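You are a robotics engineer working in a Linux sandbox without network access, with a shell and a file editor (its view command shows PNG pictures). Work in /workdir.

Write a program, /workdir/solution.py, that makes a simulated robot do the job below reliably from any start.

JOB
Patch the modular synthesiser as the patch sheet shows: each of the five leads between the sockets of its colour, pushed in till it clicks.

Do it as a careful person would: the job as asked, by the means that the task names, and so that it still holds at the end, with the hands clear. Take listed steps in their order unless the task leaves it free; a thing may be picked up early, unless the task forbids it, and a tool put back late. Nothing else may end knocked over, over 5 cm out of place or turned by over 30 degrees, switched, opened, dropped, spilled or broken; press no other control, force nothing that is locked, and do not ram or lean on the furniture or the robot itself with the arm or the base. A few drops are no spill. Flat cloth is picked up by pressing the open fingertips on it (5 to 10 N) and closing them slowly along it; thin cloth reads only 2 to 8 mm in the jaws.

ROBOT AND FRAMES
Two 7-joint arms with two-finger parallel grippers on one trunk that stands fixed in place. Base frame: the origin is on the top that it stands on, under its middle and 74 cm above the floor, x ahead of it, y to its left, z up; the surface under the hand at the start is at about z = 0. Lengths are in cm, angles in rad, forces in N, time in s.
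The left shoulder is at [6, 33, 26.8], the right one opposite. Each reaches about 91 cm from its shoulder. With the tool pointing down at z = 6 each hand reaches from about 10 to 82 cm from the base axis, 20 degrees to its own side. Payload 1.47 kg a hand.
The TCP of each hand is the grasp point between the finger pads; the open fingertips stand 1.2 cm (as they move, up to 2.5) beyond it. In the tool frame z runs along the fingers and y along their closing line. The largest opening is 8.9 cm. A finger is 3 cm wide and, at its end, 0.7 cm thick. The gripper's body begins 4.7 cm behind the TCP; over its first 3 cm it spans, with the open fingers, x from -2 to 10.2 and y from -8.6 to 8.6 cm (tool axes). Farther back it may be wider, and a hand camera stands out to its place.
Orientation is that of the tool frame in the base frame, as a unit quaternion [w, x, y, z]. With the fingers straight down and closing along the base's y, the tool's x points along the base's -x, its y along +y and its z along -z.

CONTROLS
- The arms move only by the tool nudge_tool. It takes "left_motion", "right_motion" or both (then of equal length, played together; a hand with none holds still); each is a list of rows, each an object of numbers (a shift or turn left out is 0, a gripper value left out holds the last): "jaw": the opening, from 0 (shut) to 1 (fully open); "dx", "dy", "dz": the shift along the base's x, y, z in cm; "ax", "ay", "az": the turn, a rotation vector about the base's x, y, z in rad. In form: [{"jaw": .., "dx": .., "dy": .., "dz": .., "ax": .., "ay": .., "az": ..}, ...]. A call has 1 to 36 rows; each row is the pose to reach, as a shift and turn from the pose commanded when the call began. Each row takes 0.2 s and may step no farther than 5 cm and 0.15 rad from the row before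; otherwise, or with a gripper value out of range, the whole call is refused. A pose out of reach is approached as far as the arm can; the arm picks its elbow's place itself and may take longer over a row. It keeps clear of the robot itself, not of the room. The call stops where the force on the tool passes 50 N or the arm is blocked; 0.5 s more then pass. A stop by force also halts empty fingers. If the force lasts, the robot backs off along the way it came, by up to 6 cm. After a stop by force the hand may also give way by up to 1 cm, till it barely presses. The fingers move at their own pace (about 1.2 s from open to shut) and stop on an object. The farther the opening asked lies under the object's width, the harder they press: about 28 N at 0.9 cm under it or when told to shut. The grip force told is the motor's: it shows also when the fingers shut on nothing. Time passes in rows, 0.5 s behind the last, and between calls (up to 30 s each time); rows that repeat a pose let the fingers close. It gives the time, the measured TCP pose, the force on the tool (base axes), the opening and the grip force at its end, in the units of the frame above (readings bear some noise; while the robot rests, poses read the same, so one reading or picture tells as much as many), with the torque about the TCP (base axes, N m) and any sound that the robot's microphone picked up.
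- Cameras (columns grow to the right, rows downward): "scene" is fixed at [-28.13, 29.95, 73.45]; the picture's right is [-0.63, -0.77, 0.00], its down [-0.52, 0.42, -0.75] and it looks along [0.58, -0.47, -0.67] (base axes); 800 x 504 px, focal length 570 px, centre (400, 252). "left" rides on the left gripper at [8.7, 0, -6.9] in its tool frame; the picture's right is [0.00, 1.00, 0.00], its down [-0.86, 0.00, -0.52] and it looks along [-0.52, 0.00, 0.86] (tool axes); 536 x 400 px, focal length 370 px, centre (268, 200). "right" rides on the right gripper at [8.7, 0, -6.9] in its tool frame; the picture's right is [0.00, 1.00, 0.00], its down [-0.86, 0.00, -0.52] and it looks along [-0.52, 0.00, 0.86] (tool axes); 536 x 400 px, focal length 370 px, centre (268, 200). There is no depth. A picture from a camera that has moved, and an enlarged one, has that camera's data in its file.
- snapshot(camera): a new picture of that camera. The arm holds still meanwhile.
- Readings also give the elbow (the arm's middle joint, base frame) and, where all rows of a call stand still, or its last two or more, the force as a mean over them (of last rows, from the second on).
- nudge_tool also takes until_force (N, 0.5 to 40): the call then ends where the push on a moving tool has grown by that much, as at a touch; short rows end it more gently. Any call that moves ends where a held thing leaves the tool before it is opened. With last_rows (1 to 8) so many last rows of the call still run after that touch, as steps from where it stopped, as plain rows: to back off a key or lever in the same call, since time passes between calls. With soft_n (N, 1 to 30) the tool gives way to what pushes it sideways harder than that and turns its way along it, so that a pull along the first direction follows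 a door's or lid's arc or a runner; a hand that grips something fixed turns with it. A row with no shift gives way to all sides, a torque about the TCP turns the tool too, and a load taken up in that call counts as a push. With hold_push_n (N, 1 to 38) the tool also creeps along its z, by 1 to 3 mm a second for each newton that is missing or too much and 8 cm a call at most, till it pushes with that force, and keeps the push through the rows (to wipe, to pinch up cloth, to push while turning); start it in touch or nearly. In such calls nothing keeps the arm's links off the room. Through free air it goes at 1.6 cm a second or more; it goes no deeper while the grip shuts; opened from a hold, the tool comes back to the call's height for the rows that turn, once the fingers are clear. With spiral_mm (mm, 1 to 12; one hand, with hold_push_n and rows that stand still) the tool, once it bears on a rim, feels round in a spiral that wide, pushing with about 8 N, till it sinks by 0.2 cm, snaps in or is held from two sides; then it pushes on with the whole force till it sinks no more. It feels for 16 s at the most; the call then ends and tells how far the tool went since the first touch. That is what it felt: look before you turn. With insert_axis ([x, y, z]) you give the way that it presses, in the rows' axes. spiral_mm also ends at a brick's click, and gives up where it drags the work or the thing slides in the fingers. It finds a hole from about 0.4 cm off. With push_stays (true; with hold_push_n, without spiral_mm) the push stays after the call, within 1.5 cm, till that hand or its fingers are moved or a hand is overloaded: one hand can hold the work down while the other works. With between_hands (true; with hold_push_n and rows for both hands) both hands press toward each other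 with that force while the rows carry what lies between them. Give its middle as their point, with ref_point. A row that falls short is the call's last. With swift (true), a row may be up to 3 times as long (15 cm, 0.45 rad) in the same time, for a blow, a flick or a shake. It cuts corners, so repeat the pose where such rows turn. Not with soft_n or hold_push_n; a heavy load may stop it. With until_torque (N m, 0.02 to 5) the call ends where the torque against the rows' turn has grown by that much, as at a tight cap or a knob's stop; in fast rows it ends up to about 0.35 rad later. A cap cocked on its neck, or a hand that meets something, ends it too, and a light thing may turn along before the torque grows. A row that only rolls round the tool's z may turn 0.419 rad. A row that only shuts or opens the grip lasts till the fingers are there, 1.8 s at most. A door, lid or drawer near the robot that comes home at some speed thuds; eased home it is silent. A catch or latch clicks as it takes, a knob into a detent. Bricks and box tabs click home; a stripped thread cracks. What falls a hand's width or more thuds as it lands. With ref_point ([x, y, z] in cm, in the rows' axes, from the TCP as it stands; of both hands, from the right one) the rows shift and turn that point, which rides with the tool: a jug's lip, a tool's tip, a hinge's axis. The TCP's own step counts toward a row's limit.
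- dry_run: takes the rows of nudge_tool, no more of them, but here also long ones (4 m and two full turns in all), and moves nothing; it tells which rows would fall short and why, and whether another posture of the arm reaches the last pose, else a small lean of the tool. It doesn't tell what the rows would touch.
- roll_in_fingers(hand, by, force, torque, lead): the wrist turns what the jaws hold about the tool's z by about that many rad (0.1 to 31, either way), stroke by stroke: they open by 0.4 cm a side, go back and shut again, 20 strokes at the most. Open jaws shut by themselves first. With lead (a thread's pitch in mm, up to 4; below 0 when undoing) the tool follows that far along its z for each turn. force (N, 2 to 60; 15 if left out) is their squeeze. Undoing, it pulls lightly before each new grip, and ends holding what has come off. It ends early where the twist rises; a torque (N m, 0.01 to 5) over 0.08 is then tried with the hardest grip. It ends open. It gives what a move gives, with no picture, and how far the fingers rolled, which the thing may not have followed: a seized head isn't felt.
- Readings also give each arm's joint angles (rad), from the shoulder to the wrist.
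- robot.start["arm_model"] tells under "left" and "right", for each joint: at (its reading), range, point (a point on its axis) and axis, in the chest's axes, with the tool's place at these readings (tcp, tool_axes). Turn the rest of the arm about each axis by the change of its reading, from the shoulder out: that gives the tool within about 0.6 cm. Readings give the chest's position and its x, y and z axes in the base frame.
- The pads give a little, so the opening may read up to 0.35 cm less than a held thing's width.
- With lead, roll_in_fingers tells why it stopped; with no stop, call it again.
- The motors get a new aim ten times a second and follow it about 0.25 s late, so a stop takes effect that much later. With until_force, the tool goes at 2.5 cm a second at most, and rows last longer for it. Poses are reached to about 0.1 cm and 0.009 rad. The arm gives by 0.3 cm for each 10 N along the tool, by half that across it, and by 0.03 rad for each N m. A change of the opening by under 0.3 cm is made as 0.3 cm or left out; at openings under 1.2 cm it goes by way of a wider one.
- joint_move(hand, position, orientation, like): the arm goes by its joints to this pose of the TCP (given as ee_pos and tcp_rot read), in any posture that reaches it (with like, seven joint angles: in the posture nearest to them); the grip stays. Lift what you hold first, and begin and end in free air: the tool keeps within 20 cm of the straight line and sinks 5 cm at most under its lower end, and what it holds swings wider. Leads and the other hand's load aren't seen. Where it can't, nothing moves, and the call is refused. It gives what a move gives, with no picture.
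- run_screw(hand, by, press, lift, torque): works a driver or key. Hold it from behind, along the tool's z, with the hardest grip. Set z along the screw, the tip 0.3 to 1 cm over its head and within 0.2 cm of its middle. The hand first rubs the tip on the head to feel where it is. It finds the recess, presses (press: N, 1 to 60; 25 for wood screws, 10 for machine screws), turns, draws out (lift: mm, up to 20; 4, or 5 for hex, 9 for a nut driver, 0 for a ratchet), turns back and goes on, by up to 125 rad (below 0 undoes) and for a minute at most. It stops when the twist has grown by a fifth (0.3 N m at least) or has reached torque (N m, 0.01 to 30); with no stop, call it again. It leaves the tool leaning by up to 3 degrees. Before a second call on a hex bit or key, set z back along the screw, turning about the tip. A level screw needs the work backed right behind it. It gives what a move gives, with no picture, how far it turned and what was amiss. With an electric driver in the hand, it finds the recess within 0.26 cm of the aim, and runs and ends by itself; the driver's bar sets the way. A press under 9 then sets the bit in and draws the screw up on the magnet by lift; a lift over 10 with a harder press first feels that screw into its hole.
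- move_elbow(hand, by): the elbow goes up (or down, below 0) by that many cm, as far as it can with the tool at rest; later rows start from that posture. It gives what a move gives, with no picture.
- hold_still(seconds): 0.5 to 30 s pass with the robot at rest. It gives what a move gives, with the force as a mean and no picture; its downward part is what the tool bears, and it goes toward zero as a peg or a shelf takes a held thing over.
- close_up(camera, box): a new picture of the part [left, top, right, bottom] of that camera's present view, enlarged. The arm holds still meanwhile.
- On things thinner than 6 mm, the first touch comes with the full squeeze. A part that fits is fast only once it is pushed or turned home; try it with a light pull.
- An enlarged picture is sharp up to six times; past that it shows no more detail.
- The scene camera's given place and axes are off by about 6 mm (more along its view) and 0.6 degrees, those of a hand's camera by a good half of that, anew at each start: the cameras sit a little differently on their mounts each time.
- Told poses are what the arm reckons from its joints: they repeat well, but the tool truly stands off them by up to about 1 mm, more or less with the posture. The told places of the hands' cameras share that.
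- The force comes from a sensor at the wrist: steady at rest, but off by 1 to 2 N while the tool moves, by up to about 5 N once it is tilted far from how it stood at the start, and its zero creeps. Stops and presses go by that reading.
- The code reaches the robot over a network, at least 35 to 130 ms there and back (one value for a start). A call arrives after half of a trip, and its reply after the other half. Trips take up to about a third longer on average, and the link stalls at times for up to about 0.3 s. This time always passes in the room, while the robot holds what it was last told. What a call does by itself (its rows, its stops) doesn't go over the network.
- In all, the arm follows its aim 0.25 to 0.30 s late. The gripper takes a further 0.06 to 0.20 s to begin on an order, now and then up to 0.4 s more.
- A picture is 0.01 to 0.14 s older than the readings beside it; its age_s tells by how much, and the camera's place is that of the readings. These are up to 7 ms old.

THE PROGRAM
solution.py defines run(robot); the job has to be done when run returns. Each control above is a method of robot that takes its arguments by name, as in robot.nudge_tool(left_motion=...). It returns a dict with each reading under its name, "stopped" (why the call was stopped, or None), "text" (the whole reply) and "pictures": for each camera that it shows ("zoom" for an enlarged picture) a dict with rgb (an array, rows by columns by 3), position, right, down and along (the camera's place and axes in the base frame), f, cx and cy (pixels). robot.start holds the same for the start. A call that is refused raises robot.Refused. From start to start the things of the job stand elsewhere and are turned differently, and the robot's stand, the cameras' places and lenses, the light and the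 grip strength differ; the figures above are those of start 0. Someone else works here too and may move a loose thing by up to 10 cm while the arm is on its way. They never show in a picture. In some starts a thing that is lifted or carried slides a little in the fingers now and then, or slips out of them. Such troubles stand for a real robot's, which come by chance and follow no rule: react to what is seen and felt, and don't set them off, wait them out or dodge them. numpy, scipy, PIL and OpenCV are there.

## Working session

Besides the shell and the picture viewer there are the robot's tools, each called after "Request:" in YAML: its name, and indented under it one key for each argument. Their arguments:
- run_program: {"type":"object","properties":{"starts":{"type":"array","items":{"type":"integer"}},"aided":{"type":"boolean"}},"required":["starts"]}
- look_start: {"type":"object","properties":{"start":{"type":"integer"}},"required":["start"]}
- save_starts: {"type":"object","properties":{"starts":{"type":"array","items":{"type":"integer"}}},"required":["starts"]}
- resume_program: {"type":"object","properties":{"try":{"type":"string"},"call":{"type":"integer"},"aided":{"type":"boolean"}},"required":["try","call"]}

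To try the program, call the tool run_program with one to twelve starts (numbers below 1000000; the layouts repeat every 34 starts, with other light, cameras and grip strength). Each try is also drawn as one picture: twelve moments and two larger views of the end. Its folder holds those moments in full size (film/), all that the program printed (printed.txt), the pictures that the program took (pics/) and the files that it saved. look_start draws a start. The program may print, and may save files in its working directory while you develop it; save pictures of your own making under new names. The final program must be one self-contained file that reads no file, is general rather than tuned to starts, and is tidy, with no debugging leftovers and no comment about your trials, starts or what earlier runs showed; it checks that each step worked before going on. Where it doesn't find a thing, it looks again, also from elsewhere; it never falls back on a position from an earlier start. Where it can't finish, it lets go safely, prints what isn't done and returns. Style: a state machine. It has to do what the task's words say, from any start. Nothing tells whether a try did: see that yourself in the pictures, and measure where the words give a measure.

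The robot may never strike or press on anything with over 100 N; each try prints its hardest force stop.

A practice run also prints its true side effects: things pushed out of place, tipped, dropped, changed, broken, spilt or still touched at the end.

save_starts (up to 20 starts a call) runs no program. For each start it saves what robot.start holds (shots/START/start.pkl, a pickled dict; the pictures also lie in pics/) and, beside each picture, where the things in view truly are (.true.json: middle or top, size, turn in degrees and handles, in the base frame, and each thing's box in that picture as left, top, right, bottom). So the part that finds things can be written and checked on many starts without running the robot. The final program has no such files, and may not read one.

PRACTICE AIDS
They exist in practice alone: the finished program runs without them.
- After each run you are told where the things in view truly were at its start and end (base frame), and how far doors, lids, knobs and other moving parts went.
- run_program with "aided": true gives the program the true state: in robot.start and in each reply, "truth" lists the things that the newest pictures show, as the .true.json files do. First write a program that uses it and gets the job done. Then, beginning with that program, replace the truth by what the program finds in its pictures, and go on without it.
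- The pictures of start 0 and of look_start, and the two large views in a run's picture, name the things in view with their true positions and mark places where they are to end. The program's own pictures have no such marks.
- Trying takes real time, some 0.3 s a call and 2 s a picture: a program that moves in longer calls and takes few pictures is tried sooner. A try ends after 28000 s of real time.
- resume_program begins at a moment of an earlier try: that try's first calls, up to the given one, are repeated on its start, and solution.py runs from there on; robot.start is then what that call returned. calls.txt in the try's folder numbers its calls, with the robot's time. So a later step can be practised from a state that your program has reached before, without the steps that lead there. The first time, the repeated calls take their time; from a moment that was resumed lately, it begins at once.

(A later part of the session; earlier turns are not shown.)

```bash
cd /workdir && cat src/a_geom.py src/b_motion.py
```

```text
"""Patch the modular synthesiser as its patch sheet shows.

A plug lies flat but has to go in upright, so both hands work on each lead.
The holder picks one plug up by its pin and lifts it till the other one hangs
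free.  The inserter takes the hanging plug and pushes it home, then takes the
held plug over and pushes that one home too.

Lengths are in cm, forces in N and angles in degrees (joint angles in rad).
A pose is [x, y, z, azimuth of the hand's camera, tilt, roll].
"""
import copy
import enum
import itertools
import re

import cv2
import numpy as np
from scipy import ndimage
from scipy.optimize import least_squares
from scipy.spatial.transform import Rotation

HANDS = ("left", "right")
OTHER = {"left": "right", "right": "left"}
SIDE = {"left": 1, "right": -1}
COLOURS = ("red", "yellow", "green", "blue", "white")
UP = np.array([0.0, 0.0, 1.0])

# The gripper.
OPENING = 8.89
FINGER_REACH = 2.54
FINGER_HALF = 1.5

# A plug, measured along its axis from the front face of its barrel.
PIN_LENGTH, PIN_RADIUS = 1.4, 0.175
BARREL_LENGTH, BARREL_RADIUS = 2.2, 0.6
GUARD_LENGTH, CORD_RADIUS = 1.0, 0.2

# The synthesiser, in its own frame (x to the rear, y to the left).
CASE_HALF = np.array([8.2, 16.0])
PANEL_Z, KNOB_Z = 4.8, 6.4
SOCKETS = np.array([(x, 12.5 - 5 * c) for x in (0.48, -4.42) for c in range(6)])
KNOBS = np.array([(4.4, 12.5 - 5 * c) for c in range(6)])


class Trouble(Exception):
    """A step did not work out."""


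# ----------------------------------------------------------------- geometry

def unit(v):
    return np.asarray(v, float) / np.linalg.norm(v)


def heading(azimuth):
    a = np.radians(azimuth)
    return np.array([np.cos(a), np.sin(a), 0.0])


def azimuth_of(v):
    return np.degrees(np.arctan2(v[1], v[0]))


def wrap(angle):
    return (angle + 180.0) % 360.0 - 180.0


def turn(rotvec):
    return cv2.Rodrigues(np.asarray(rotvec, float))[0]


def rotvec_of(matrix):
    return cv2.Rodrigues(np.ascontiguousarray(matrix))[0].ravel()


def axes_of(pose):
    """The tool's axes.  At no tilt it points down; tilt > 0 lowers the camera."""
    azimuth, tilt, roll = np.radians(pose[3:])
    return (turn([0, 0, azimuth - np.pi]) @ turn([0, -tilt, 0]) @ turn([roll, 0, 0])
            * [-1, 1, -1])


def angles_of(axes, near=0.0):
    yaw, pitch, roll = Rotation.from_matrix(axes * [-1, 1, -1]).as_euler("ZYX", degrees=True)
    return np.array([near + wrap(yaw + 180 - near), -pitch, roll])


def pose_at(point, azimuth, tilt=0.0, roll=0.0, ref=(0, 0, 0)):
    """The pose that puts the tool's point `ref` at `point`."""
    pose = np.r_[point, azimuth, tilt, roll].astype(float)
    pose[:3] -= axes_of(pose) @ ref
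    return pose


def shifted(pose, shift):
    return pose + np.r_[shift, 0, 0, 0]


def to_base(pose, local):
    return pose[:3] + np.asarray(local) @ axes_of(pose).T


def to_tool(pose, point):
    return (np.asarray(point) - pose[:3]) @ axes_of(pose)


class Frame:
    """The place and turn of a thing that stands on the table."""

    def __init__(self, x, y, yaw):
        self.origin, self.yaw = np.array([x, y, 0.0]), yaw
        self.axes = turn([0, 0, np.radians(yaw)])

    def to_base(self, xy, z=0.0):
        return self.origin + np.asarray(xy) @ self.axes[:, :2].T + z * UP

    def to_local(self, points):
        return (np.asarray(points) - self.origin) @ self.axes


# --------------------------------------------------------------- kinematics

# Balls that cover an arm when it stands straight up: the number of joints
# that carry the ball, its place from the shoulder, and its radius.
ARM_BALLS = np.array([
    (0, 0, 0, -24, 5.2), (0, 0, 0, -19, 5.0), (0, 0, 0, -14, 5.0), (0, 0, 0, -9, 5.2),
    (1, 0, -2, -2, 6.2), (2, 0, 6.5, 0, 5.8), (2, 0, 6, 7, 5.8), (2, 0, 2, 11, 6.0),
    (2, 0, 0, 17, 5.5), (3, 1, 0, 23, 6.0),
    (3, 5.2, 4, 29.3, 5.5), (3, 5.2, -4, 29.3, 5.5), (4, 1, 0, 35, 6.5), (4, -2.5, 0, 42, 5.2),
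    (5, -2.5, 0, 49, 4.8), (5, -2.5, 0, 56, 5.8),
    (5, -2.5, 2.5, 63.6, 4.8), (5, -2.5, -2.5, 63.6, 4.8),
    (6, -10.1, 0, 64, 5.0), (6, -10.1, 0, 69.5, 4.6)])
# Balls that cover the hand: place in the tool frame, radius, share of the opening.
HAND_BALLS = np.array([
    (0, 0, -14, 4.3, 0), (0, 0, -10, 4.0, 0), (0, 2.6, -7, 2.4, 0), (0, -2.6, -7, 2.4, 0),
    (-3.8, 0, -10.2, 2.2, 0), (6.2, 0, -10.2, 1.4, 0), (9.0, 0, -7.3, 2.3, 0),
    (0, 3.4, -4, 1.6, 0.36), (0, -3.4, -4, 1.6, -0.36),
    (0, 0.9, -1.2, 1.6, 0.5), (0, -0.9, -1.2, 1.6, -0.5),
    (0.8, 0.3, 1.6, 0.75, 0.5), (0.8, -0.3, 1.6, 0.75, -0.5),
    (-0.8, 0.3, 1.6, 0.75, 0.5), (-0.8, -0.3, 1.6, 0.75, -0.5)])
RADII = np.r_[ARM_BALLS[:, 4], HAND_BALLS[:, 3]]
ARM = slice(0, len(ARM_BALLS))
TRUNK = slice(0, 10)
MOVING = slice(10, None)
FOREHAND = slice(len(ARM_BALLS) - 4, None)
FINGERS = slice(len(RADII) - 6, None)


class Chain:
    """The kinematics of one arm, solved the way its controller does."""

    def __init__(self, model, chest):
        self.low, self.high = np.array(model["range"]).T
        self.low[3] = 0.55  # the elbow stays bent
        self._set(np.array(model["point"]) + chest, np.array(model["axis"]),
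                  np.array(model["tcp"]) + chest, np.array(model["tool_axes"]).T)
        tcp, axes, points, joint_axes, _, _ = self.forward(-np.array(model["at"]))
        self._set(points, joint_axes, tcp, axes)
        self.shoulder = points[0]

    def _set(self, points, joint_axes, tcp, axes):
        self.points, self.tcp, self.axes = points, tcp, axes
        self.joint_axes = joint_axes / np.linalg.norm(joint_axes, axis=1)[:, None]
        self.cross = np.array([np.cross(np.eye(3), a) for a in self.joint_axes])
        self.cross2 = self.cross @ self.cross

    def forward(self, q):
        steps = (np.eye(3) + np.sin(q)[:, None, None] * self.cross
                 + (1 - np.cos(q))[:, None, None] * self.cross2)
        turns, shifts = np.empty((8, 3, 3)), np.zeros((8, 3))
        turns[0] = np.eye(3)
        points = np.empty((7, 3))
        for i in range(7):
            points[i] = turns[i] @ self.points[i] + shifts[i]
            turns[i + 1] = turns[i] @ steps[i]
            shifts[i + 1] = points[i] - turns[i + 1] @ self.points[i]
        joint_axes = np.einsum("nij,nj->ni", turns[:7], self.joint_axes)
        return (turns[7] @ self.tcp + shifts[7], turns[7] @ self.axes,
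                points, joint_axes, turns, shifts)

    def solve(self, pose, q, free=np.ones(7), rounds=25):
        """The joint angles near q that reach the pose, or None.  Limits are not heeded."""
        goal = axes_of(pose)
        for _ in range(rounds):
            tcp, axes, points, a, _, _ = self.forward(q)
            error = np.r_[(pose[:3] - tcp) / 30, rotvec_of(goal @ axes.T)]
            if np.abs(error).max() < 2e-3:
                return q
            lever = (tcp - points) / 30
            jacobian = free * np.vstack([(a[:, [1, 2, 0]] * lever[:, [2, 0, 1]]
                                          - a[:, [2, 0, 1]] * lever[:, [1, 2, 0]]).T, a.T])
            step = jacobian.T @ np.linalg.solve(jacobian @ jacobian.T + 1e-4 * np.eye(6), error)
            q = q + step * min(1, 0.5 / np.abs(step).max())
        return None

    def posture(self, pose, swivel):
        """The posture for a pose with the elbow up and the third joint at `swivel`, or None."""
        wrist = to_base(pose, (0, 0, -22)) - self.shoulder
        stretch = np.clip(np.linalg.norm(wrist) / 66, 0.15, 0.95)
        bend = np.pi - 2 * np.arcsin(stretch)
        lean = np.arctan2(np.hypot(*wrist[:2]), wrist[2]) - bend / 2
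        outward = np.arctan2(wrist[1], wrist[0]) * self.joint_axes[0, 2]
        q = np.array([outward - swivel, lean, swivel, bend, 0, np.pi - lean - bend, 0])
        _, axes, _, joint_axes, _, _ = self.forward(q)
        along, x, goal = joint_axes[6], axes[:, 0], axes_of(pose)[:, 0]
        q[6] = np.arctan2(np.cross(x, goal) @ along, x @ goal)
        q = self.solve(pose, q, np.arange(7) != 2)
        if q is None:
            return None
        q[::2] = (q[::2] + np.pi) % (2 * np.pi) - np.pi
        return q if self.slack(q) > 0.1 else None

    def slack(self, q):
        """How far the nearest joint is from its limit."""
        return min((q - self.low).min(), (self.high - q).min())

    def balls(self, q, opening):
        tcp, axes, _, _, turns, shifts = self.forward(q)
        link = ARM_BALLS[:, 0].astype(int)
        arm = np.einsum("nij,nj->ni", turns[link], ARM_BALLS[:, 1:4] + self.shoulder) + shifts[link]
        hand = HAND_BALLS[:, :3] + np.outer(HAND_BALLS[:, 4], [0, opening, 0])
        return np.vstack([arm, tcp + hand @ axes.T])


# ------------------------------------------------------------------- motion

SHEET_HALF, SHEET_DEPTH, SHEET_HEIGHT = 21.0, 10.6, 29.5
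SHEET_LEAN = np.radians(15.0)
NO_CORD = np.zeros((0, 3))
MAST = np.array([(0, 0, 2, 4.6), (0, 0, 6, 4.0)]
                + [(x, 0, 9.3, 3.0) for x in (5.2, 2, -2, -7)]
                + [(-0.27 * h, 0, 10 + h, 3.0) for h in range(4, 56, 5)]
                + [(-12, 0, 74, 9.0)])


def box_distance(points, low, high):
    beyond = np.maximum(np.asarray(low) - points, points - np.asarray(high))
    return np.linalg.norm(np.maximum(beyond, 0), axis=-1) + np.minimum(beyond.max(-1), 0)


def ball_distance(a, a_radii, b, b_radii):
    return (np.linalg.norm(a[:, None] - b[None], axis=-1) - a_radii[:, None] - b_radii).min()


class Room:
    """What the arms have to keep clear of."""

    def __init__(self):
        self.synth = None
        self.sheet = None
        self.cord_height = 0.0
        self.cord = NO_CORD

    def hides(self, eye, point):
        """Whether something that stands on the table is in the way of a look at a point."""
        points = point + np.linspace(0, 1, 60)[:, None] ** 2 * (eye - point)
        shoulders = np.array([(6, 33), (6, -33), (0, 0)])
        radii = np.where(points[:, 2:] < 3, [7.6, 7.6, 5.2], [5.5, 5.5, 3.5])
        hidden = (np.linalg.norm(points[:, None, :2] - shoulders, axis=-1) < radii).any(1)
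        hidden &= points[:, 2] < 25
        hidden |= box_distance(self.synth.to_local(points), np.r_[-CASE_HALF, 0], np.r_[CASE_HALF, 5.1]) < 0
        if self.sheet is not None:
            hidden |= self.sheet_distance(points) <= 0
        return hidden.any()

    def sheet_distance(self, points):
        """The distance from the sheet and from the wall behind it."""
        if self.sheet is None:
            return np.minimum(box_distance(points, (35, -45, 0), (60, 35, 30)), 44 - points[:, 0])
        x, y, z = self.sheet.to_local(points).T
        face = z * np.sin(SHEET_LEAN) - x * np.cos(SHEET_LEAN)
        outside = np.maximum(np.c_[face, np.abs(y) - SHEET_HALF, z - SHEET_HEIGHT], 0)
        return np.minimum(np.linalg.norm(outside, axis=1), SHEET_DEPTH + 0.5 - x)

    def clearance(self, balls, working):
        """The least gap of one arm.  A working hand may come near its work."""
        points, radii = balls[MOVING], RADII[MOVING]
        gap = ball_distance(points, radii, MAST[:, :3], MAST[:, 3])
        gap = min(gap, (self.sheet_distance(points) - radii).min())
        if len(self.cord) and not working:
            gap = min(gap, ball_distance(points, radii, self.cord, 1.5))
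        low = points[:, 2] - radii - (0.0 if working else 6.0)
        gap = min(gap, low[:-6].min() if working else low.min())
        if self.synth is not None:
            local = self.synth.to_local(points)
            top = PANEL_Z - 0.4 if working else max(KNOB_Z, self.cord_height)
            case = box_distance(local, np.r_[-CASE_HALF, 0], np.r_[CASE_HALF, top])
            knobs = box_distance(local, (3.6, -13.4, 0), (5.2, 13.4, KNOB_Z))
            gap = min(gap, (np.minimum(case, knobs) - radii).min())
        return gap


class Arms:
    """Both arms: readings, checked straight moves and routes through free air."""

    def __init__(self, robot, room):
        self.robot, self.room = robot, room
        chest = np.array(robot.start["chest position"])
        self.chain = {h: Chain(robot.start["arm_model"][h], chest) for h in HANDS}
        self.pose = {h: np.array([0, 0, 0, 180.0, 0, 0]) for h in HANDS}
        self.q, self.width, self.force = {}, {}, {}
        self.random = np.random.default_rng(0)
        self.sounds = set()
        self.refused = {h: [] for h in HANDS}
        self._read(robot.start)
        self.home = {h: self.chain[h].posture(np.array([25, 50 * SIDE[h], 40, 45 * SIDE[h], 0, 0]), 0)
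                     for h in HANDS}

    def _read(self, reply):
        for hand in HANDS:
            w, x, y, z = reply[hand + "_tcp_rot"]
            axes = Rotation.from_quat([x, y, z, w]).as_matrix()
            self.pose[hand] = np.r_[reply[hand + "_ee_pos"], angles_of(axes, self.pose[hand][3])]
            self.q[hand] = np.array(reply[hand + "_joint angles"], float)
            self.width[hand] = reply[hand + "_grip_width"]
            self.force[hand] = np.array(reply[hand + "_wrist_force"], float)

    def call(self, control, **arguments):
        try:
            reply = getattr(self.robot, control)(**arguments)
        except self.robot.Refused as refusal:
            raise Trouble(f"{control} was refused: {refusal}")
        if "left_ee_pos" in reply:
            self._read(reply)
        self.sounds.update(re.findall(r"\w+", " ".join(re.findall(r"heard:(.*)", reply["text"]))))
        return reply

    # Foreseeing moves.

    def gap(self, q, working=False, openings=None, moving=HANDS):
        """The least gap of the moving arms to the room, themselves and the other arm."""
        openings = {**self.width, **(openings or {})}
        balls = {h: self.chain[h].balls(q[h], openings[h]) for h in q}
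        gaps = []
        for hand, b in balls.items():
            if hand in moving:
                gaps.append(self.room.clearance(b, working))
                gaps.append(ball_distance(b[FOREHAND], RADII[FOREHAND], b[TRUNK], RADII[TRUNK]) - 1.2)
        if len(balls) == 2:
            keep = slice(0, -8) if working else slice(None)
            left, right = balls["left"], balls["right"]
            gaps.append(ball_distance(left[keep], RADII[keep], right, RADII))
            gaps.append(ball_distance(left, RADII, right[keep], RADII[keep]))
            gaps.append(ball_distance(left[ARM], RADII[ARM], right[ARM], RADII[ARM]) - 1.5)
        return min(gaps)

    def shuns(self, hand, q):
        """Whether a posture lies near one to which the arm has refused to go."""
        return any(np.abs(q - posture).max() < 0.15 for posture in self.refused[hand])

    def trace(self, steps, q, openings=None, margin=0.1):
        """The joint angles after straight moves near the work, or None where they would not do."""
        q = dict(q)
        for goals in steps:
            starts = {h: self.pose_of(h, q[h], goals[h][3]) for h in goals}
            least = min(margin, self.gap(q, True, openings, goals) - 0.1)
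            slack = {h: min(0.03, self.chain[h].slack(q[h]) - 0.01) for h in goals}
            count = max(row_count(starts[h], goals[h], 4.0, 10.0) for h in goals)
            for i in range(1, count + 1):
                for hand in goals:
                    before = q[hand]
                    q[hand] = self.chain[hand].solve(starts[hand] + (goals[hand] - starts[hand]) * i / count, before)
                    if q[hand] is None or self.chain[hand].slack(q[hand]) < slack[hand] \
                            or np.abs(q[hand] - before).max() > 0.7:
                        return None
                if self.gap(q, True, openings, goals) < least:
                    return None
        return q

    def pose_of(self, hand, q, near):
        tcp, axes = self.chain[hand].forward(q)[:2]
        return np.r_[tcp, angles_of(axes, near)]

    def can_follow(self, hand, poses):
        """Whether a hand can go straight through some poses from where it is."""
        return self.trace([{hand: pose} for pose in poses], self.q) is not None

    def stances(self, hand, pose, others, then=(), jaw=None):
        """Postures for a pose from which the moves `then` are possible too, with those they end in."""
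        openings = {hand: jaw or self.width[hand]}
        for swivel in (0, 0.7, -0.7):
            q = {**others, hand: self.chain[hand].posture(pose, swivel)}
            if q[hand] is not None and self.gap(q, True, openings, [hand]) > 1.0 and not self.shuns(hand, q[hand]):
                last = self.trace([{hand: p} for p in then], q, openings, 0.25)
                if last:
                    yield q[hand], last[hand]

    def swings(self, hand, start, goal, margin, floor):
        """Whether one arm can go from one posture straight to another through free air."""
        count = int(np.ceil((np.abs(goal - start) * (16, 16, 12, 12, 7, 7, 3)).max())) + 1
        shares = np.arange(1, count + 1) / count
        for share in np.r_[shares[2::3], shares[::3], shares[1::3]]:
            q = start + (goal - start) * share
            if self.shuns(hand, q) or self.chain[hand].forward(q)[0][2] < floor \
                    or self.gap({**self.q, hand: q}, moving=[hand]) < margin:
                return False
        return True

    def route(self, hand, goal, floor=0.0):
        """Postures that lead an arm to a posture with its tool above `floor`, or None."""
        start = self.q[hand]
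        margin = min([1.5] + [self.gap({**self.q, hand: q}, moving=[hand]) - 0.4 for q in (start, goal)])
        if self.swings(hand, start, goal, margin, floor):
            return [goal]
        trees = [[start]], [[goal]]
        for attempt in range(90):
            share = self.random.uniform(-0.1, 1.1, 7) if attempt > 1 else np.full(7, attempt)
            via = start + (goal - start) * share
            via[1:6] = (-0.8, 0, 2.0, 0, 1.85) + self.random.normal(0, min(0.3, 0.03 * attempt), 5)
            if attempt % 3 == 2:
                via[0] += self.random.normal(0, 0.6)
            if self.chain[hand].slack(via) < 0.1 or self.gap({**self.q, hand: via}, moving=[hand]) < 1.5:
                continue
            ways = []
            for tree in trees:
                near = sorted(tree, key=lambda way: np.abs(way[-1] - via)[:6].sum() + len(way))[:3]
                ways.append(next((w + [via] for w in near if self.swings(hand, w[-1], via, margin, floor)), None))
                if ways[-1]:
                    tree.append(ways[-1])
            if all(ways):
                return ways[0][1:] + ways[1][-2::-1]
        return None

    # Moving.

    def travel(self, hand, goal, then=(), jaw=None, floor=0.0):
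        """Bring a hand through free air to a pose from which the moves `then` are possible.

        Tells whether there was a way.
        """
        return any(self.swing(hand, q, floor) for q, _ in self.stances(hand, goal, self.q, then, jaw))

    def swing(self, hand, goal, floor=0.0):
        """Bring an arm through free air to a posture.  Tells whether there was a way."""
        for _ in range(3):
            way = None if self.shuns(hand, goal) else self.route(hand, goal, floor)
            if way is None or all(self.swing_straight(hand, via) for via in way):
                return way is not None
        return False

    def swing_straight(self, hand, goal):
        """Turn the joints to a posture.  Tells whether the arm agreed to."""
        start = self.q[hand]
        count = int(np.ceil(np.abs(goal - start)[:6].max() / 1.0))
        for i in range(1, count + 1):
            q = start + (goal - start) * i / count
            tcp, axes = self.chain[hand].forward(q)[:2]
            x, y, z, w = Rotation.from_matrix(axes).as_quat()
            try:
                reply = self.call("joint_move", hand=hand, position=tcp.tolist(),
                                  orientation=[w, x, y, z], like=q.tolist())
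            except Trouble:
                self.refused[hand] += [p for p in (q, (q + self.q[hand]) / 2)
                                       if min(np.abs(p - safe).max() for safe in (self.q[hand], self.home[hand])) > 0.2]
                return False
            if reply["stopped"]:
                raise Trouble(reply["stopped"])
        return True

    def move(self, goals, jaw=None, step=4.0, rest=0, attempts=2, **options):
        """Move in a straight line.  Tells whether a touch that was felt for ended it."""
        goals = {h: np.r_[g[:3], self.pose[h][3] + wrap(g[3] - self.pose[h][3]), g[4:]]
                 for h, g in goals.items()}
        starts = {h: self.pose[h].copy() for h in goals}
        count = max(row_count(starts[h], goals[h], step, 7.5) for h in goals)
        shares = list(np.arange(1, count + 1) / count) + [1.0] * rest
        for first in range(0, len(shares), 36):
            part = shares[first:first + 36]
            motion = {h + "_motion": self.rows(h, [starts[h] + (goals[h] - starts[h]) * s
                                                   for s in part], jaw) for h in goals}
            reply = self.call("nudge_tool", **motion, **options)
            if reply["stopped"]:
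                if "until_force" in options and "left the tool" not in reply["stopped"]:
                    return True
                raise Trouble(reply["stopped"])
        for hand, goal in goals.items():
            if attempts and (np.linalg.norm(self.pose[hand][:3] - goal[:3]) > 0.5
                             or np.abs(wrap(self.pose[hand][3:] - goal[3:])).max() > 3):
                if attempts == 1:
                    raise Trouble(f"the {hand} hand fell short")
                return self.move(goals, jaw, step, rest, attempts - 1, **options)
        return False

    def rows(self, hand, poses, jaw=None):
        here = self.pose[hand]
        back = axes_of(here).T
        rows = []
        for pose in poses:
            values = np.r_[pose[:3] - here[:3], rotvec_of(axes_of(pose) @ back)]
            rows.append(dict(zip(("dx", "dy", "dz", "ax", "ay", "az"), map(float, values))))
            if jaw is not None:
                rows[-1]["jaw"] = float(jaw / OPENING)
        return rows

    def grip(self, hand, opening):
        """Set the fingers and tell how far apart they came to rest."""
        self.call("nudge_tool", **{hand + "_motion": [{"jaw": float(opening / OPENING)}] * 3})
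        return self.width[hand]

    def press(self, hand, force, spiral):
        """Feel round for a hole, within that many mm, and push straight down into it."""
        self.call("nudge_tool", **{hand + "_motion": [{}] * 5}, hold_push_n=force, spiral_mm=spiral,
                  insert_axis=[0, 0, -1])

    def at_home(self, hand):
        return np.abs(self.q[hand] - self.home[hand]).max() < 0.12

    def go_home(self, hand):
        if not self.at_home(hand) and not self.swing(hand, self.home[hand]):
            raise Trouble(f"the {hand} hand has no way back")

    def leave(self, hand, poses):
        """Go through poses that lead away from the work, as far as the arm gets."""
        for pose in poses:
            here = self.pose[hand]
            reachable = (here + (pose - here) * share for share in (1, 0.7, 0.4, 0.2))
            goal = next((p for p in reachable if self.can_follow(hand, [p])), None)
            if goal is not None:
                self.move({hand: goal}, step=1.5, attempts=0)


def row_count(start, goal, step, angle):
    change = goal - start
    spin = np.hypot(change[3], change[4]) + abs(change[5])
    return max(1, int(np.ceil(max(np.linalg.norm(change[:3]) / step, spin / angle))))
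```

```bash
cd /workdir && cat src/h_plan.py src/g_eyes.py
```

```text
# ----------------------------------------------------------------- planning

PIN_JAW, BARREL_JAW, CATCH_JAW, LOOK_JAW = 2.0, 2.6, 3.4, 5.0
LIFT_Z, HANG_Z = 42.0, 52.0
# Where the free plug hangs: this far behind the holder's TCP and this far below it.
HANG_BACK, HANG_DOWN = 11.4, 30.3
CATCH_SLANT, TAKE_SLANT = 24.0, 15.0


def pin_grip(plug, skew, tilt):
    """The pose that pinches a lying plug's pin, with the camera beyond its tip."""
    level = heading(azimuth_of(plug.axis))
    room = 0.14 + BARREL_RADIUS * (np.sin(np.radians(abs(skew))) + np.tan(np.radians(-tilt)))
    point = plug.front + room * level
    height = max(0.5, plug.along(PIN_LENGTH / 2)[2])
    return pose_at(np.r_[point[:2], height], azimuth_of(level) + skew, tilt,
                   ref=(-FINGER_HALF, 0, FINGER_REACH - min(0.48, height - 0.14)))


def side_grip(plug, skew, tilt):
    """The pose that takes a lying plug across its barrel."""
    middle = plug.along(-BARREL_LENGTH / 2)
    corner = np.r_[middle[:2], max(0.15, middle[2] - 0.48)]
    return pose_at(corner, azimuth_of(plug.axis) + skew, tilt, ref=(FINGER_HALF * np.sign(tilt), 0, FINGER_REACH))


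def barrel_grip(plug, azimuth, slant, twist=0.0):
    """The pose that takes a plug from behind, slanted so that its cord passes the hand."""
    closing = heading(azimuth - 90)
    closing = turn(np.radians(twist) * plug.axis) @ unit(closing - (closing @ plug.axis) * plug.axis)
    outward = np.cross(closing, plug.axis)
    sin, cos = np.sin(np.radians(slant)), np.cos(np.radians(slant))
    axes = np.c_[sin * plug.axis + cos * outward, closing, cos * plug.axis - sin * outward]
    aside = 0.5 * (slant >= CATCH_SLANT)
    ends = plug.along(-(FINGER_HALF + aside) * sin - 0.2)
    return np.r_[ends - axes @ (-aside, 0, FINGER_REACH), angles_of(axes, azimuth)]


def between_pads(plug):
    """A plug in the tool's frame, once the fingers have centred it."""
    return Plug(plug.front * [1, 0, 1], plug.axis * [1, 0, 1])


def held_at(slant):
    plug = Plug(np.zeros(3), -UP)
    return plug.in_tool(barrel_grip(plug, 0, slant))


def slant_of(held):
    return np.degrees(np.arctan2(held.axis[0], held.axis[2]))


def upright(held, front, azimuth):
    """The pose that holds a plug upright with its barrel's front at a point."""
    return pose_at(front, azimuth, slant_of(held), ref=held.front)


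def lowest_corner(pose):
    """The height of the fingertips."""
    return to_base(pose, [(x, 0, FINGER_REACH) for x in (-FINGER_HALF, FINGER_HALF)])[:, 2].min()


def backed(pose, x=0.0, y=0.0, z=0.0):
    """A pose shifted along the tool's own axes."""
    return np.r_[to_base(pose, (x, y, z)), pose[3:]]


def hanging_from(pose):
    return Plug(pose[:3] - HANG_BACK * heading(pose[3]) - HANG_DOWN * UP, -UP)


def hanging_cord(pose):
    """Points of the lead that hangs from a hand."""
    return np.array([pose[:3] - back * heading(pose[3]) - down * UP for back, down in
                     [(5, 2.5), (8, 4), (10.5, 7)] + [(HANG_BACK + 0.7, down) for down in range(10, 33, 3)]])


def table_approach(grip, back):
    """The poses from which a lying plug is looked at, and the grip itself."""
    return [shifted(grip, 12 * UP - back * heading(grip[3])), shifted(grip, 5.5 * UP), grip]


def catch_approach(grip):
    """The poses from which a hanging plug is looked at, and the grip itself."""
    ahead = heading(grip[3])
    return [shifted(backed(grip, y=y), 3 * ahead + 8 * UP) for y in (-4.5, 4.5)] \
        + [shifted(grip, 3.5 * ahead + 1.5 * UP), grip]


def take_approach(grip):
    """The way to a plug in the other hand: two of its poses are for looking."""
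    return [backed(grip, y=y, z=z) for y, z in ((-3, -9), (-3, -4.5), (3, -4.5), (0, -3.5), (0, 0))]


def first(options):
    return next(iter(options), None)


class Planner:
    """Chooses poses that the arms reach and that keep clear of things."""

    def __init__(self, arms, room):
        self.arms, self.room = arms, room

    def socket(self, index, height=0.0):
        return self.room.synth.to_base(SOCKETS[index], PANEL_Z + height)

    # Plugs on the table.

    def seizing(self, hand, grip, jaw):
        """The posture in which a hand begins its way to a grip on the table, or None."""
        for back in (4, 0):
            above, *down = table_approach(grip, back)
            for start, _ in self.arms.stances(hand, above, self.arms.home, down, jaw):
                return start
        return None

    def pinch(self, holder, plug):
        """The cost of the best pinch of a lying plug's pin, its angles and its posture, or None."""
        for cost, angles in sorted((abs(skew) / 10 - tilt / 6, (skew, tilt))
                                   for skew in (0, 9, -9, 16, -16) for tilt in (0, -8)):
            start = self.seizing(holder, pin_grip(plug, *angles), PIN_JAW)
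            if start is not None:
                return cost, angles, start
        return None

    def clamp(self, hand, plug):
        """The same for a grip on its barrel."""
        for cost, angles in sorted((abs(wrap(2 * skew)) / 25 + abs(tilt) / 30 + (skew > 90) / 2, (skew, tilt))
                                   for skew in (0, 12, -12, 180, 192, 168) for tilt in (0, -25, -38, -52, 25)):
            start = self.seizing(hand, side_grip(plug, *angles), BARREL_JAW)
            if start is not None:
                return cost, angles, start
        return None

    def places(self, near, holders, others):
        """Places near a plug, best first, where it could lie so that a holder can pinch its pin."""
        others = np.array([p.along(-d) for p in others for d in range(-1, 15, 2)] + [(0, 0, 99)])
        options = []
        for x, aside, spin in itertools.product(range(16, 32, 3), range(-27, 28, 3), (0, 25, -25, 50, -50)):
            laid = Plug((x, near.front[1] + aside, BARREL_RADIUS + 0.1), heading(azimuth_of(near.axis) + spin))
            line = laid.along(np.array([[3], [0], [-3], [-6], [-9]]))
            case = box_distance(self.room.synth.to_local(line), np.r_[-CASE_HALF, -9], np.r_[CASE_HALF, 9])
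            if case.min() > 3.5 and self.room.sheet_distance(line).min() > 2 and abs(laid.front[1]) < 53:
                crowding = max(0, 4.5 - ball_distance(line[:3], np.zeros(3), others, 0))
                options.append((np.linalg.norm(laid.front - near.front) / 8 + abs(spin) / 40 + crowding, spin, laid))
        for _, spin, laid in sorted(options, key=lambda option: option[0])[:200]:
            if any(all(self.seizing(h, shifted(pin_grip(laid, skew, 0), (-1, aside, 0)), PIN_JAW) is not None
                       for skew, aside in ((8, 1), (-8, -1))) for h in holders):
                yield spin, laid

    def clearing(self, hand, held, holders, others):
        """Steps that move a plug, just taken from the table, to such a place."""
        here = self.arms.pose[hand]
        for spin, laid in self.places(held.in_base(here), holders, others):
            down = pose_at(laid.front, here[3] + spin, *here[4:], ref=held.front)
            for height in (3.0, 8.0):
                steps = [shifted(here, height * UP), shifted(down, height * UP), down]
                if self.arms.can_follow(hand, steps + [shifted(down, 12 * UP)]):
                    return steps
        raise Trouble("there is no place to lay the plug down")

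    def laying(self, hand, held, others):
        """The posture from which a lead that hangs from a hand is laid out on the table, and the steps."""
        side = SIDE[hand]
        near = Plug((22, self.room.synth.origin[1] + 26 * side, 0), (0, -side, 0))
        for _, laid in self.places(near, HANDS, others):
            down = pose_at(laid.front + 0.5 * UP, azimuth_of(laid.axis), -45, ref=held.front)
            steps = [shifted(down, 22 * UP - 13 * laid.axis), shifted(down, 3 * UP), down]
            above = np.r_[steps[0][:2], LIFT_Z, down[3], 0, 0]
            for start, _ in self.arms.stances(hand, above, self.arms.q, steps + [shifted(down, 12 * UP)]):
                return start, steps
        raise Trouble("there is no place to lay the lead down")

    def lift(self, hand, straight=False):
        """The pose to which a hand draws a lead up."""
        here, shoulder = self.arms.pose[hand], self.arms.chain[hand].shoulder
        x = here[0] if straight else 22
        places = sorted(itertools.product((x, x - 4, x + 4, x + 8), here[1] + np.arange(-36, 37, 6)),
                        key=lambda p: abs(p[0] - x) + abs(p[1] - here[1]))
        for place, share in itertools.product(places, (0, 1)):
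            swing = wrap(azimuth_of(place - shoulder[:2]) - azimuth_of(here[:3] - shoulder))
            goal = np.r_[place, LIFT_Z, here[3] + share * swing, 0, 0]
            if self.arms.can_follow(hand, [goal]):
                return goal
        raise Trouble("there is no way to lift the lead")

    # Plugs in the hands.

    def azimuths(self, socket, held, mate, taken):
        """Azimuths for pushing a plug home, best first, with its cord leading toward `mate`."""
        ideal = azimuth_of(self.socket(socket) - mate)
        cords = np.array([self.socket(i, h) for i in taken for h in (1, 3, 5, 7, 9)]).reshape(-1, 3)
        options = []
        for off in (0, 20, -20, 40, -40, 55, -55, 70, -70):
            pose = upright(held, self.socket(socket), ideal + off)
            balls = to_base(pose, HAND_BALLS[:, :3] + np.outer(HAND_BALLS[:, 4], [0, BARREL_JAW, 0]))
            gaps = np.linalg.norm(balls[:, None] - cords, axis=-1) - HAND_BALLS[:, 3:4] - 0.6
            crowding = np.maximum(0, 1.5 - gaps.min(0)).reshape(-1, 5).max(1).sum()
            options.append((abs(off) / 60 + crowding, ideal + off))
        return [azimuth for _, azimuth in sorted(options)]

    def descent(self, socket, held, azimuth, heights):
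        """The poses down to a socket, and those that leave it again."""
        poses = [upright(held, self.socket(socket, height), azimuth) for height in heights]
        return poses + retreat(poses[-1])

    def carries(self, holder, socket, held, taken, q, margin=0.1):
        """Steps of both hands to the first socket, and the postures after them."""
        inserter, side = OTHER[holder], SIDE[holder]
        jaws = {holder: 0.4, inserter: BARREL_JAW}
        for azimuth in self.azimuths(socket, held, self.socket(socket) + (0, side, 0), taken):
            poses = self.descent(socket, held, azimuth, (18, 8, 0))
            if not self.arms.trace([{inserter: pose} for pose in poses], {inserter: q[inserter]}, jaws, margin):
                continue
            for tilt, toward in itertools.product((0, 25), 90 * side + np.array([0, 20, -20, 40, -40])):
                escort = np.r_[self.socket(socket, 28.5 - tilt / 6) + 11.5 * heading(toward), toward, tilt, 0]
                steps = [{inserter: pose, holder: shifted(escort, lift * UP)}
                         for pose, lift in zip(poses, (14, 4, 0, 0, 0))]
                last = abs(wrap(toward - azimuth - 180)) <= 72 and self.arms.trace(steps, q, jaws, margin)
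                if last:
                    yield steps, last
                    break

    def catches(self, holder, ends, taken, pinched):
        """The holder's pose and both postures for catching the free plug, with all that follows in reach."""
        arms, inserter, side = self.arms, OTHER[holder], SIDE[holder]
        best = np.clip(self.room.synth.origin[1] + 12 * side, -14, 22)
        escort = np.r_[self.socket(ends[0], 25) + (0, 11.5 * side, 0), 90 * side, 25, 0]
        if not any(first(self.takes(holder, ends, taken, pinched, {holder: q}))
                   for q, _ in arms.stances(holder, escort, {})):
            return
        for aside, (azimuth, toward) in itertools.product(
                (0, -6, 6, -12, 12, -20, 20), ((-90, 90), (-65, 90), (-90, 65), (-65, 65))):
            hang = np.r_[(22, best + side * aside, HANG_Z) + HANG_BACK * heading(side * toward), side * toward, 0, 0]
            look, *then = catch_approach(barrel_grip(hanging_from(hang), side * azimuth, CATCH_SLANT))
            holding = first(arms.stances(holder, hang, arms.home))
            catching = holding and first(arms.stances(inserter, look, {holder: holding[0]}, then, CATCH_JAW))
            if catching:
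                q = {holder: holding[0], inserter: catching[1]}
                carry = first(self.carries(holder, ends[0], held_at(CATCH_SLANT), taken, q, 0.25))
                if carry and first(self.takes(holder, ends, taken, pinched, carry[1])):
                    yield hang, side * azimuth, {holder: holding[0], inserter: catching[0]}

    def takes(self, holder, ends, taken, pinched, q):
        """Ways to hand the second plug over: the holder's pose, the grip's angles, the inserter's posture."""
        arms, inserter, side = self.arms, OTHER[holder], SIDE[holder]
        for twist, (away, ahead), off in itertools.product((0, 35, -35), ((10, 0), (5, 0), (10, 6)),
                                                           (0, 20, -20, 40, -40)):
            azimuth = 90 * side + off
            place = self.socket(ends[0], 19) + away * heading(azimuth) + (ahead, 0, 0)
            offer = pose_at(place, azimuth, 30, ref=pinched.front)
            offering = arms.trace([{holder: offer}], q, {holder: 0.4}, 0.25)
            if not offering or not arms.trace([{holder: backed(offer, x=3, z=-3)}], offering):
                continue
            start, *then = take_approach(barrel_grip(pinched.in_base(offer), azimuth, TAKE_SLANT, twist))
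            for begin, end in arms.stances(inserter, start, offering, then, CATCH_JAW):
                if self.second(inserter, ends, held_at(TAKE_SLANT), taken, {**arms.home, inserter: end}, 0.25):
                    yield offer, (azimuth, TAKE_SLANT, twist), begin

    def second(self, inserter, ends, held, taken, q, margin=0.1):
        """The poses on the way to the second socket, or None."""
        for azimuth in self.azimuths(ends[1], held, self.socket(ends[0]), {*taken, ends[0]}):
            poses = self.descent(ends[1], held, azimuth, (13, 7, 0))
            if self.arms.trace([{inserter: pose} for pose in poses], q, {inserter: BARREL_JAW}, margin):
                return poses
        return None


def retreat(pose):
    """The poses by which open fingers leave a plug that stands upright."""
    ahead = heading(pose[3])
    return [shifted(pose, 2.5 * ahead + 4 * UP), shifted(pose, 2.5 * ahead + 18 * UP)]


# ------------------------------------------------------------------ looking

FINGERS_ROW = 235  # below this row of a hand's picture, the fingers hide things


class Eyes:
    """Takes pictures with the hands' cameras and finds the things of the job in them."""

    def __init__(self, arms, room):
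        self.arms, self.room = arms, room
        self.mounts = {h: np.zeros(6) for h in HANDS}
        self.casts = dict.fromkeys(HANDS)
        self.lenses = {h: View(arms.robot.start["pictures"][h], h).in_tool(arms.pose[h]) for h in HANDS}

    def look(self, hand, at=None, width=None):
        """A picture from a hand; with `at`, enlarged to that width round that point."""
        if at is None:
            picture = self.arms.call("snapshot", camera=hand)["pictures"][hand]
        else:
            lens, point = self.lenses[hand], to_tool(self.arms.pose[hand], at)
            size = np.array(lens.rgb.shape[1::-1])
            half = size / 2 * min(1, width * lens.scale(point) / size[0])
            middle = np.clip(lens.project(point), half, size - half)
            box = np.r_[middle - half, middle + half].round().astype(int).tolist()
            picture = self.arms.call("close_up", camera=hand, box=box)["pictures"]["zoom"]
        return View(picture, hand, self.mounts[hand], self.casts[hand])

    def views_from(self, hand, poses):
        """Pictures from those of the poses that the hand can get to."""
        if self.arms.width[hand] < OPENING - 0.5:
            self.arms.grip(hand, OPENING)
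        for pose in poses:
            if self.arms.travel(hand, pose):
                yield self.look(hand)

    def find_synth(self, hand):
        poses = [camera_pose([24, y, PANEL_Z], 50, 0, tilt)
                 for y, tilt in ((-7, -22), (-22, -22), (8, -22), (-7, -30))]
        for view in self.views_from(hand, poses):
            if self.place_synth(view, 0.5):
                return view
        raise Trouble("the synthesiser is not to be seen")

    def place_synth(self, view, least_score, taken=()):
        """Search a whole picture for the synthesiser.  Tells whether it was found."""
        frame, score = search_synth(view)
        if score < least_score:
            return False
        rings = {i: pixel for i, pixel in spot_rings(view, frame).items() if i not in taken}
        self.room.synth = fit_synth([(view, rings)], frame)[0] if len(rings) >= 3 else frame
        return True

    def follow_synth(self, view, taken):
        """Make sure that the synthesiser still stands where it did, and refine its place."""
        free = [i for i, socket in enumerate(self.room.synth.to_base(SOCKETS, PANEL_Z))
                if i not in taken and view.shows(socket, 20) and view.project(socket)[1] < FINGERS_ROW]
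        rings = {i: pixel for i, pixel in spot_rings(view, self.room.synth).items() if i in free}
        if len(rings) < max(2, 0.4 * len(free)):
            return False
        frame, _, agreeing = fit_synth([(view, rings)], self.room.synth)
        if agreeing < max(2, 0.4 * len(free)):
            return False
        if agreeing >= 4:
            self.room.synth = frame
        return True

    def calibrate(self, hand):
        """Find how a camera sits on its mount, from the sockets seen from several sides."""
        side, middle = SIDE[hand], self.room.synth.to_base((-1, 0), PANEL_Z)
        poses = [camera_pose(middle, distance, azimuth, tilt) for azimuth, tilt, distance in (
            (-90 * side, -5, 20), (-45 * side, -31, 36), (0, -25, 24), (90 * side, 0, 24), (180 * side, 0, 30))]
        views = []
        for view in self.views_from(hand, poses):
            if not self.follow_synth(view, ()):
                raise Trouble("the synthesiser has moved")
            views.append(view)
        sightings = [(view, spot_rings(view, self.room.synth)) for view in views]
        frame, mounts, agreeing = fit_synth(sightings, self.room.synth, {hand: self.mounts[hand]})
        if len(views) < 2 or agreeing < 0.8 * sum(len(rings) for _, rings in sightings):
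            raise Trouble(f"the {hand} camera could not be calibrated")
        self.room.synth, self.mounts[hand], self.casts[hand] = frame, mounts[hand], colour_cast(views)

    def read_patch(self, hand):
        """The two sockets of each colour, as the patch sheet shows them."""
        y = self.room.synth.origin[1]
        poses = [camera_pose([42, y + aside, 16], distance, 180, tilt)
                 for aside, distance, tilt in ((0, 34, 28), (-9, 36, 24), (9, 36, 24), (0, 40, 15))]
        for view in self.views_from(hand, poses):
            reading = read_sheet(view)
            if reading:
                self.room.sheet, patch = reading
                return patch
        raise Trouble("the patch sheet could not be read")

    def table_views(self, hand):
        """Pictures of the table on one hand's side of the synthesiser."""
        side, y = SIDE[hand], self.room.synth.origin[1]
        return self.views_from(hand, [camera_pose([x, y + side * aside, 0], 42, azimuth * side, -25)
                                      for x, aside, azimuth in ((22, 25, 90), (22, 44, 90), (22, 33, 0),
                                                                (16, 20, 0), (30, 28, 45))])

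    def panel_views(self, hand):
        """Pictures of the whole panel from above."""
        middle = self.room.synth.to_base((-1, 0), PANEL_Z)
        return self.views_from(hand, [camera_pose(middle, 42, azimuth * SIDE[hand], tilt)
                                      for azimuth, tilt in ((0, -22), (-60, -10), (60, -10))])

    def free_sockets(self, view, seated):
        """Those of the sockets that should hold a plug which a picture shows empty."""
        rings = spot_rings(view, self.room.synth, 0.4)
        empty = set()
        for index in set(rings) & set(seated):
            barrel = self.room.synth.to_base(SOCKETS[index], PANEL_Z) + np.linspace(0.5, 2, 6)[:, None] * UP
            if view.sample(barrel, ink_of(view, seated[index], view.scale(barrel[0]))).mean() < 0.3:
                empty.add(index)
        return empty

    def lying_plugs(self, view, colour):
        least = 0.8 if colour == "white" else 0.66
        return [plug for plug in search_lying(view, colour)
                if plug.score > least and not self.room.hides(view.place, plug.along(-BARREL_LENGTH / 2))]

    def refine_lying(self, hand, colour, plug, earlier=()):
        """A closer fit of a lying plug (None if it is not there), and what it rests on."""
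        like = Likeness(self.look(hand, plug.along(-0.5), 12), colour, plug.front)
        fitted = lying_family(plug, 0.4).fit([like], 600, np.outer((0.5, 1.0, 1.5), (1, 0, 0, 0, 0)))
        if fitted.score < 0.55:
            return None, like
        if earlier and np.linalg.norm(fitted.front - plug.front) < 0.4:
            family = lying_family(fitted, 0.2)
            fitted = family.plug(family.polish([like, *earlier], np.zeros(5))[0], fitted.score)
        return fitted, like

    def plug_in_air(self, hand, colour, guess, poses, doubt, earlier=()):
        """Fit a plug to pictures from some poses.  Gives it (None if it is not seen) and their likenesses."""
        likenesses = list(earlier)
        for pose in poses:
            self.arms.move({hand: pose}, rest=1)
            view = self.look(hand, guess.along(-1.2), 11 + 3 * doubt[0])
            likenesses.append(Likeness(view, colour, guess.front, 0.6 if colour == "white" else 1.0))
        plug = fit_airborne(likenesses, guess, doubt)
        return plug if plug.score > (0.45 if colour == "white" else 0.6) else None, likenesses

    def held_plug(self, hand, colour, held, tip_level):
        """Where a plug sits in the fingers, and the picture.

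        One camera tells its distance poorly; the height of its tip settles that.
        """
        pose = self.arms.pose[hand]
        view = self.look(hand, to_base(pose, held.along(-0.3)), 9.0)
        like = Likeness(view.in_tool(pose), colour, held.front, 0.0 if colour == "white" else 0.5)
        return fit_held(like, held, pose, tip_level), view

    def socket_place(self, view, index):
        """Where a socket is by a close picture, or else by the synthesiser's frame."""
        rings = spot_rings(view, self.room.synth, 0.6)
        if index in rings:
            return view.on_level(rings[index], PANEL_Z)
        return self.room.synth.to_base(SOCKETS[index], PANEL_Z)
```

```bash
cd /workdir && cat dev.py mk.sh lg.sh x3.py sv.py; ls runs | tail -20
```

```text
# ---- development wrapper
import pickle,time,traceback,os,re
np.set_printoptions(precision=2,suppress=True,linewidth=170)
import sys,types
_m=sys.modules['solmod']=types.ModuleType('solmod')
for _k,_v in list(globals().items()):
    if isinstance(_v,type) and _v.__module__==Job.__module__ and _k!='Job' or _k=='Job': setattr(_m,_k,_v)
for _k,_v in list(vars(_m).items()):
    if isinstance(_v,type): _v.__module__='solmod'
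RESUME=None
SCENES=True
STOP_AFTER=None
LIMIT=2400
MAXTROUBLE=5
_D=dict(n=0,t=0,truth=[],job=None,pic=0)
_print=print
def say(*a): _print(*a,file=_D['log'],flush=True)
def print(*a): say('!!',*a)
_call=Arms.call
def call(s,control,**k):
    _D['n']+=1
    if time.time()-_D['t0']>LIMIT or _D['n']>900: raise SystemError('watchdog')
    try: r=_call(s,control,**k)
    except Trouble as e: say('   #%d'%_D['n'],e,{a:np.round(b,2).tolist() for a,b in k.items() if a=='like'},{h:s.q[h].round(2).tolist() for h in HANDS}); raise
    _D['t']=r.get('time',_D['t'])
    if r.get('pictures') and 'truth' in r: _D['truth']=r['truth']
    heard=re.findall(r'heard: .*',r['text'])
    if r.get('stopped') or heard or 'hold_push_n' in k:
        h=[h for h in HANDS if h+'_motion' in k]
        say('   #%d'%_D['n'],(r.get('stopped') or '')[:75],heard,[(x,s.pose[x][:3].round(2).tolist(),s.force[x].tolist(),s.width[x]) for x in h])
    _D['last']=r
    return r
Arms.call=call
_look=Eyes.look
def look(s,hand,*a,**k):
    v=_look(s,hand,*a,**k); j=_D['job']; r=_D['last']
    pickle.dump(dict(pictures=r['pictures'],hand=hand,pose=dict(s.arms.pose),width=dict(s.arms.width),mount=s.mounts[hand],cast=s.casts[hand],truth=r.get('truth'),colour=j.colour,state=j.state.name,synth=s.room.synth and (*s.room.synth.origin[:2],s.room.synth.yaw)),open('v%03d_%s_%s.pkl'%(_D['n'],j.state.name.lower(),j.colour),'wb'))
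    return v
Eyes.look=look
def versus(what,colour,p,pose=None):
    if p is None: return say('  ',what,'none')
    T=[t for t in _D['truth'] if t['name']==colour+' mini plug']; q=p if pose is None else p.in_base(pose); txt=''
    if T:
        t=min(T,key=lambda t:np.linalg.norm(t['centre']-q.along(-.9))); e=q.along(-.9)-t['centre']
        txt='err %s tilt %.0f/%d'%(e if pose is None else e@axes_of(pose),np.degrees(np.arccos(-q.axis[2])),t['tilt'])
    say('   #%d %s %.2f'%(_D['n'],what,p.score),p.front,p.axis,txt)
def spy(name,tool=False):
    f=getattr(Eyes,name)
    def g(s,hand,colour,*a,**k):
        r=f(s,hand,colour,*a,**k); versus(name,colour,r[0],s.arms.pose[hand] if tool else None); return r
    setattr(Eyes,name,g)
spy('refine_lying'); spy('plug_in_air'); spy('held_plug',True)
def run(robot):
    _D['log']=open('log.txt','w'); t0=_D['t0']=time.time()
    try:
        if RESUME:
            j,_D['n']=pickle.load(open(RESUME,'rb')); j.arms.robot=robot; j.arms._read(robot.start)
        else: j=Job(robot)
        _D['job']=j; steps=0; tr0=j.troubles
        while j.state is not State.DONE and steps!=STOP_AFTER and j.troubles-tr0<=MAXTROUBLE:
            j.arms.robot=None; pickle.dump((j,_D['n']),open('job%03d.pk'%_D['n'],'wb')); j.arms.robot=robot
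            was=j.state; say('%s #%d t=%.0f real=%.0f'%(was.name,_D['n'],_D['t'],time.time()-t0),j.colour,j.holder,j.target[1] if was in(State.PICK,State.CLEAR) else '')
            j.step(); steps+=1
            if was in(State.SURVEY,State.SEARCH) and j.room.synth: say('  ',j.room.synth.origin,j.room.synth.yaw,j.piles,{c:[(p.front[:2].round().tolist(),*p.neighbours) for p in l] for c,l in j.lying.items()})
            if SCENES and was not in(State.CHOOSE,State.SURVEY): j.arms.call('snapshot',camera='scene')
        say('END',len(j.seated),j.seated,_D['t'],time.time()-t0); _print('END',len(j.seated),'troubles',j.troubles)
    except Exception: say(traceback.format_exc()[-900:]); _print('EXC')
# usage: mk.sh [python line ...]  -> dev build
cat src/[a-z]_*.py dev.py > solution.py
for l in "$@"; do echo "$l" >> solution.py; done
python -c "import ast;ast.parse(open('solution.py').read())"
# usage: lg.sh run [from [count]]
grep -v "refine_lying\|plug_in_air\|^CHOOSE\|^RECOVER" runs/$1/log.txt | sed 's/stopped in row [0-9]* (\w* hand): //; s/the force on the tool changed by as much as[^[]*/TOUCH /; s/it sank and bears again[^[]*/SANK /; s/the force on the tool passed its limit/LIMIT/' | cut -c1-150 | tail -n +${2:-3} | head -${3:-40}

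def run(robot):
    _D['log']=open('log.txt','w'); t0=_D['t0']=time.time()
    j,_D['n']=pickle.load(open('/workdir/runs/019_start1/job120.pk','rb')); j.arms.robot=robot; j.arms._read(robot.start); _D['job']=j
    A=j.arms; h=j.inserter; sock=j.ends[1]; A.refused={h:[] for h in HANDS}
    def depth(): return PANEL_Z-j.held.in_base(A.pose[h]).along(1.4)[2]
    def raw(tag,rows,**k):
        r=_call(A,'nudge_tool',**{h+'_motion':rows},**k)
        say('  ',tag,[l[-95:] for l in r['text'].split('\n') if not l.startswith(('left_','right_','chest','time','stops so')) and 'allow a turn' not in l],A.pose[h].round(2),A.force[h],'depth %.2f t%.1f'%(depth(),r['time']))
    def show(tag=''):
        r=_call(A,'snapshot',camera=h); p=A.pose[h]
        for t in r['truth']:
            if t['name']=='red mini plug' and np.linalg.norm(t['centre']-p[:3])<4.4: say('     plug',t['centre'],t['tilt'],'in hand',to_tool(p,t['centre']))
    try:
        poses=j.plan.second(h,j.ends,j.held,j.seated,A.q)
        for p in poses[:2]: A.move({h:p},step=2)
        az=A.pose[h][3]
        mouth=j.aim(sock,{}); say('mouth',mouth); show()
        def down(n,**k): raw('down%s'%k,[dict(dz=-.1*i) for i in range(1,n)],**k)
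        def spiral(F,mm=4): raw('spiral%d'%F,[{}]*5,hold_push_n=F,spiral_mm=mm,insert_axis=[0,0,-1])
        for off,lean,kA,kC in TRIALS:
            say('TRIAL',off,lean)
            ax=turn(np.radians(lean[0])*heading(az-90)+np.radians(lean[1])*heading(az))@axes_of(upright(j.held,mouth,az))
            tip=mouth+off[0]*heading(az)+off[1]*heading(az-90)+.25*UP
            pose=np.r_[tip-ax@j.held.along(1.4),angles_of(ax,az)]
            A.move({h:pose},step=.5,rest=1); A.sounds.clear()
            down(16,**kA)
            if depth()<.6: spiral(10)
            if depth()>.4 and 'snap' not in A.sounds: down(21,**kC)
            raw('up',[dict(dz=.5*i) for i in range(1,7)]); show()
        say('real',time.time()-t0)
    except Exception: say(traceback.format_exc()[-900:])
P=dict(until_force=5); S=dict(until_force=5,soft_n=1); C=dict(until_force=26); CS=dict(until_force=26,soft_n=3)
TRIALS=[((0,0),(0,0),P,C),((0,0),(0,0),S,CS),((.12,0),(0,0),P,C),((.12,0),(0,0),S,CS),((-.12,0),(0,0),S,C),((0,.12),(0,0),S,CS),((-.22,0),(0,0),S,CS),((.22,0),(0,0),P,C),
 ((0,0),(3,0),S,CS),((0,0),(-4,0),S,CS),((0,0),(-4,0),P,C),((0,0),(7,0),S,CS)]
# usage: sv.py run n1 n2 ... -> montage of saved views
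from dv import *
D='runs/'+sys.argv[1]; ims=[]
for n in sys.argv[2:]:
    if n[0]=='s':
        f=sorted(glob.glob(D+'/pics/*_scene.png'))[int(n[1:])]; im=cv2.imread(f)[20:420,130:666]; t=os.path.basename(f)
    else:
        f=glob.glob(D+'/v%03d_*'%int(n))[0]; im=cv2.resize(bgr(load(f)),(536,400)); t=os.path.basename(f)
    im=(255*(im/255.)**.75).astype(np.uint8); im=cv2.resize(im,(480,358),interpolation=cv2.INTER_AREA); cv2.putText(im,t,(4,16),0,.5,(255,0,255)); ims.append(im)
ims+=[ims[0]*0]*(-len(ims)%3 if len(ims)>3 else 0)
cv2.imwrite('tmp/a.png',np.vstack([np.hstack(ims[i:i+3]) for i in range(0,len(ims),3)]))
017_start21
018_start1
018_start19
018_start21
018_start4
019_start0
019_start1
019_start10
019_start14
019_start19
019_start21
020_start1
021_start1
022_start0
022_start1
022_start10
022_start14
022_start19
022_start21
023_start1
```

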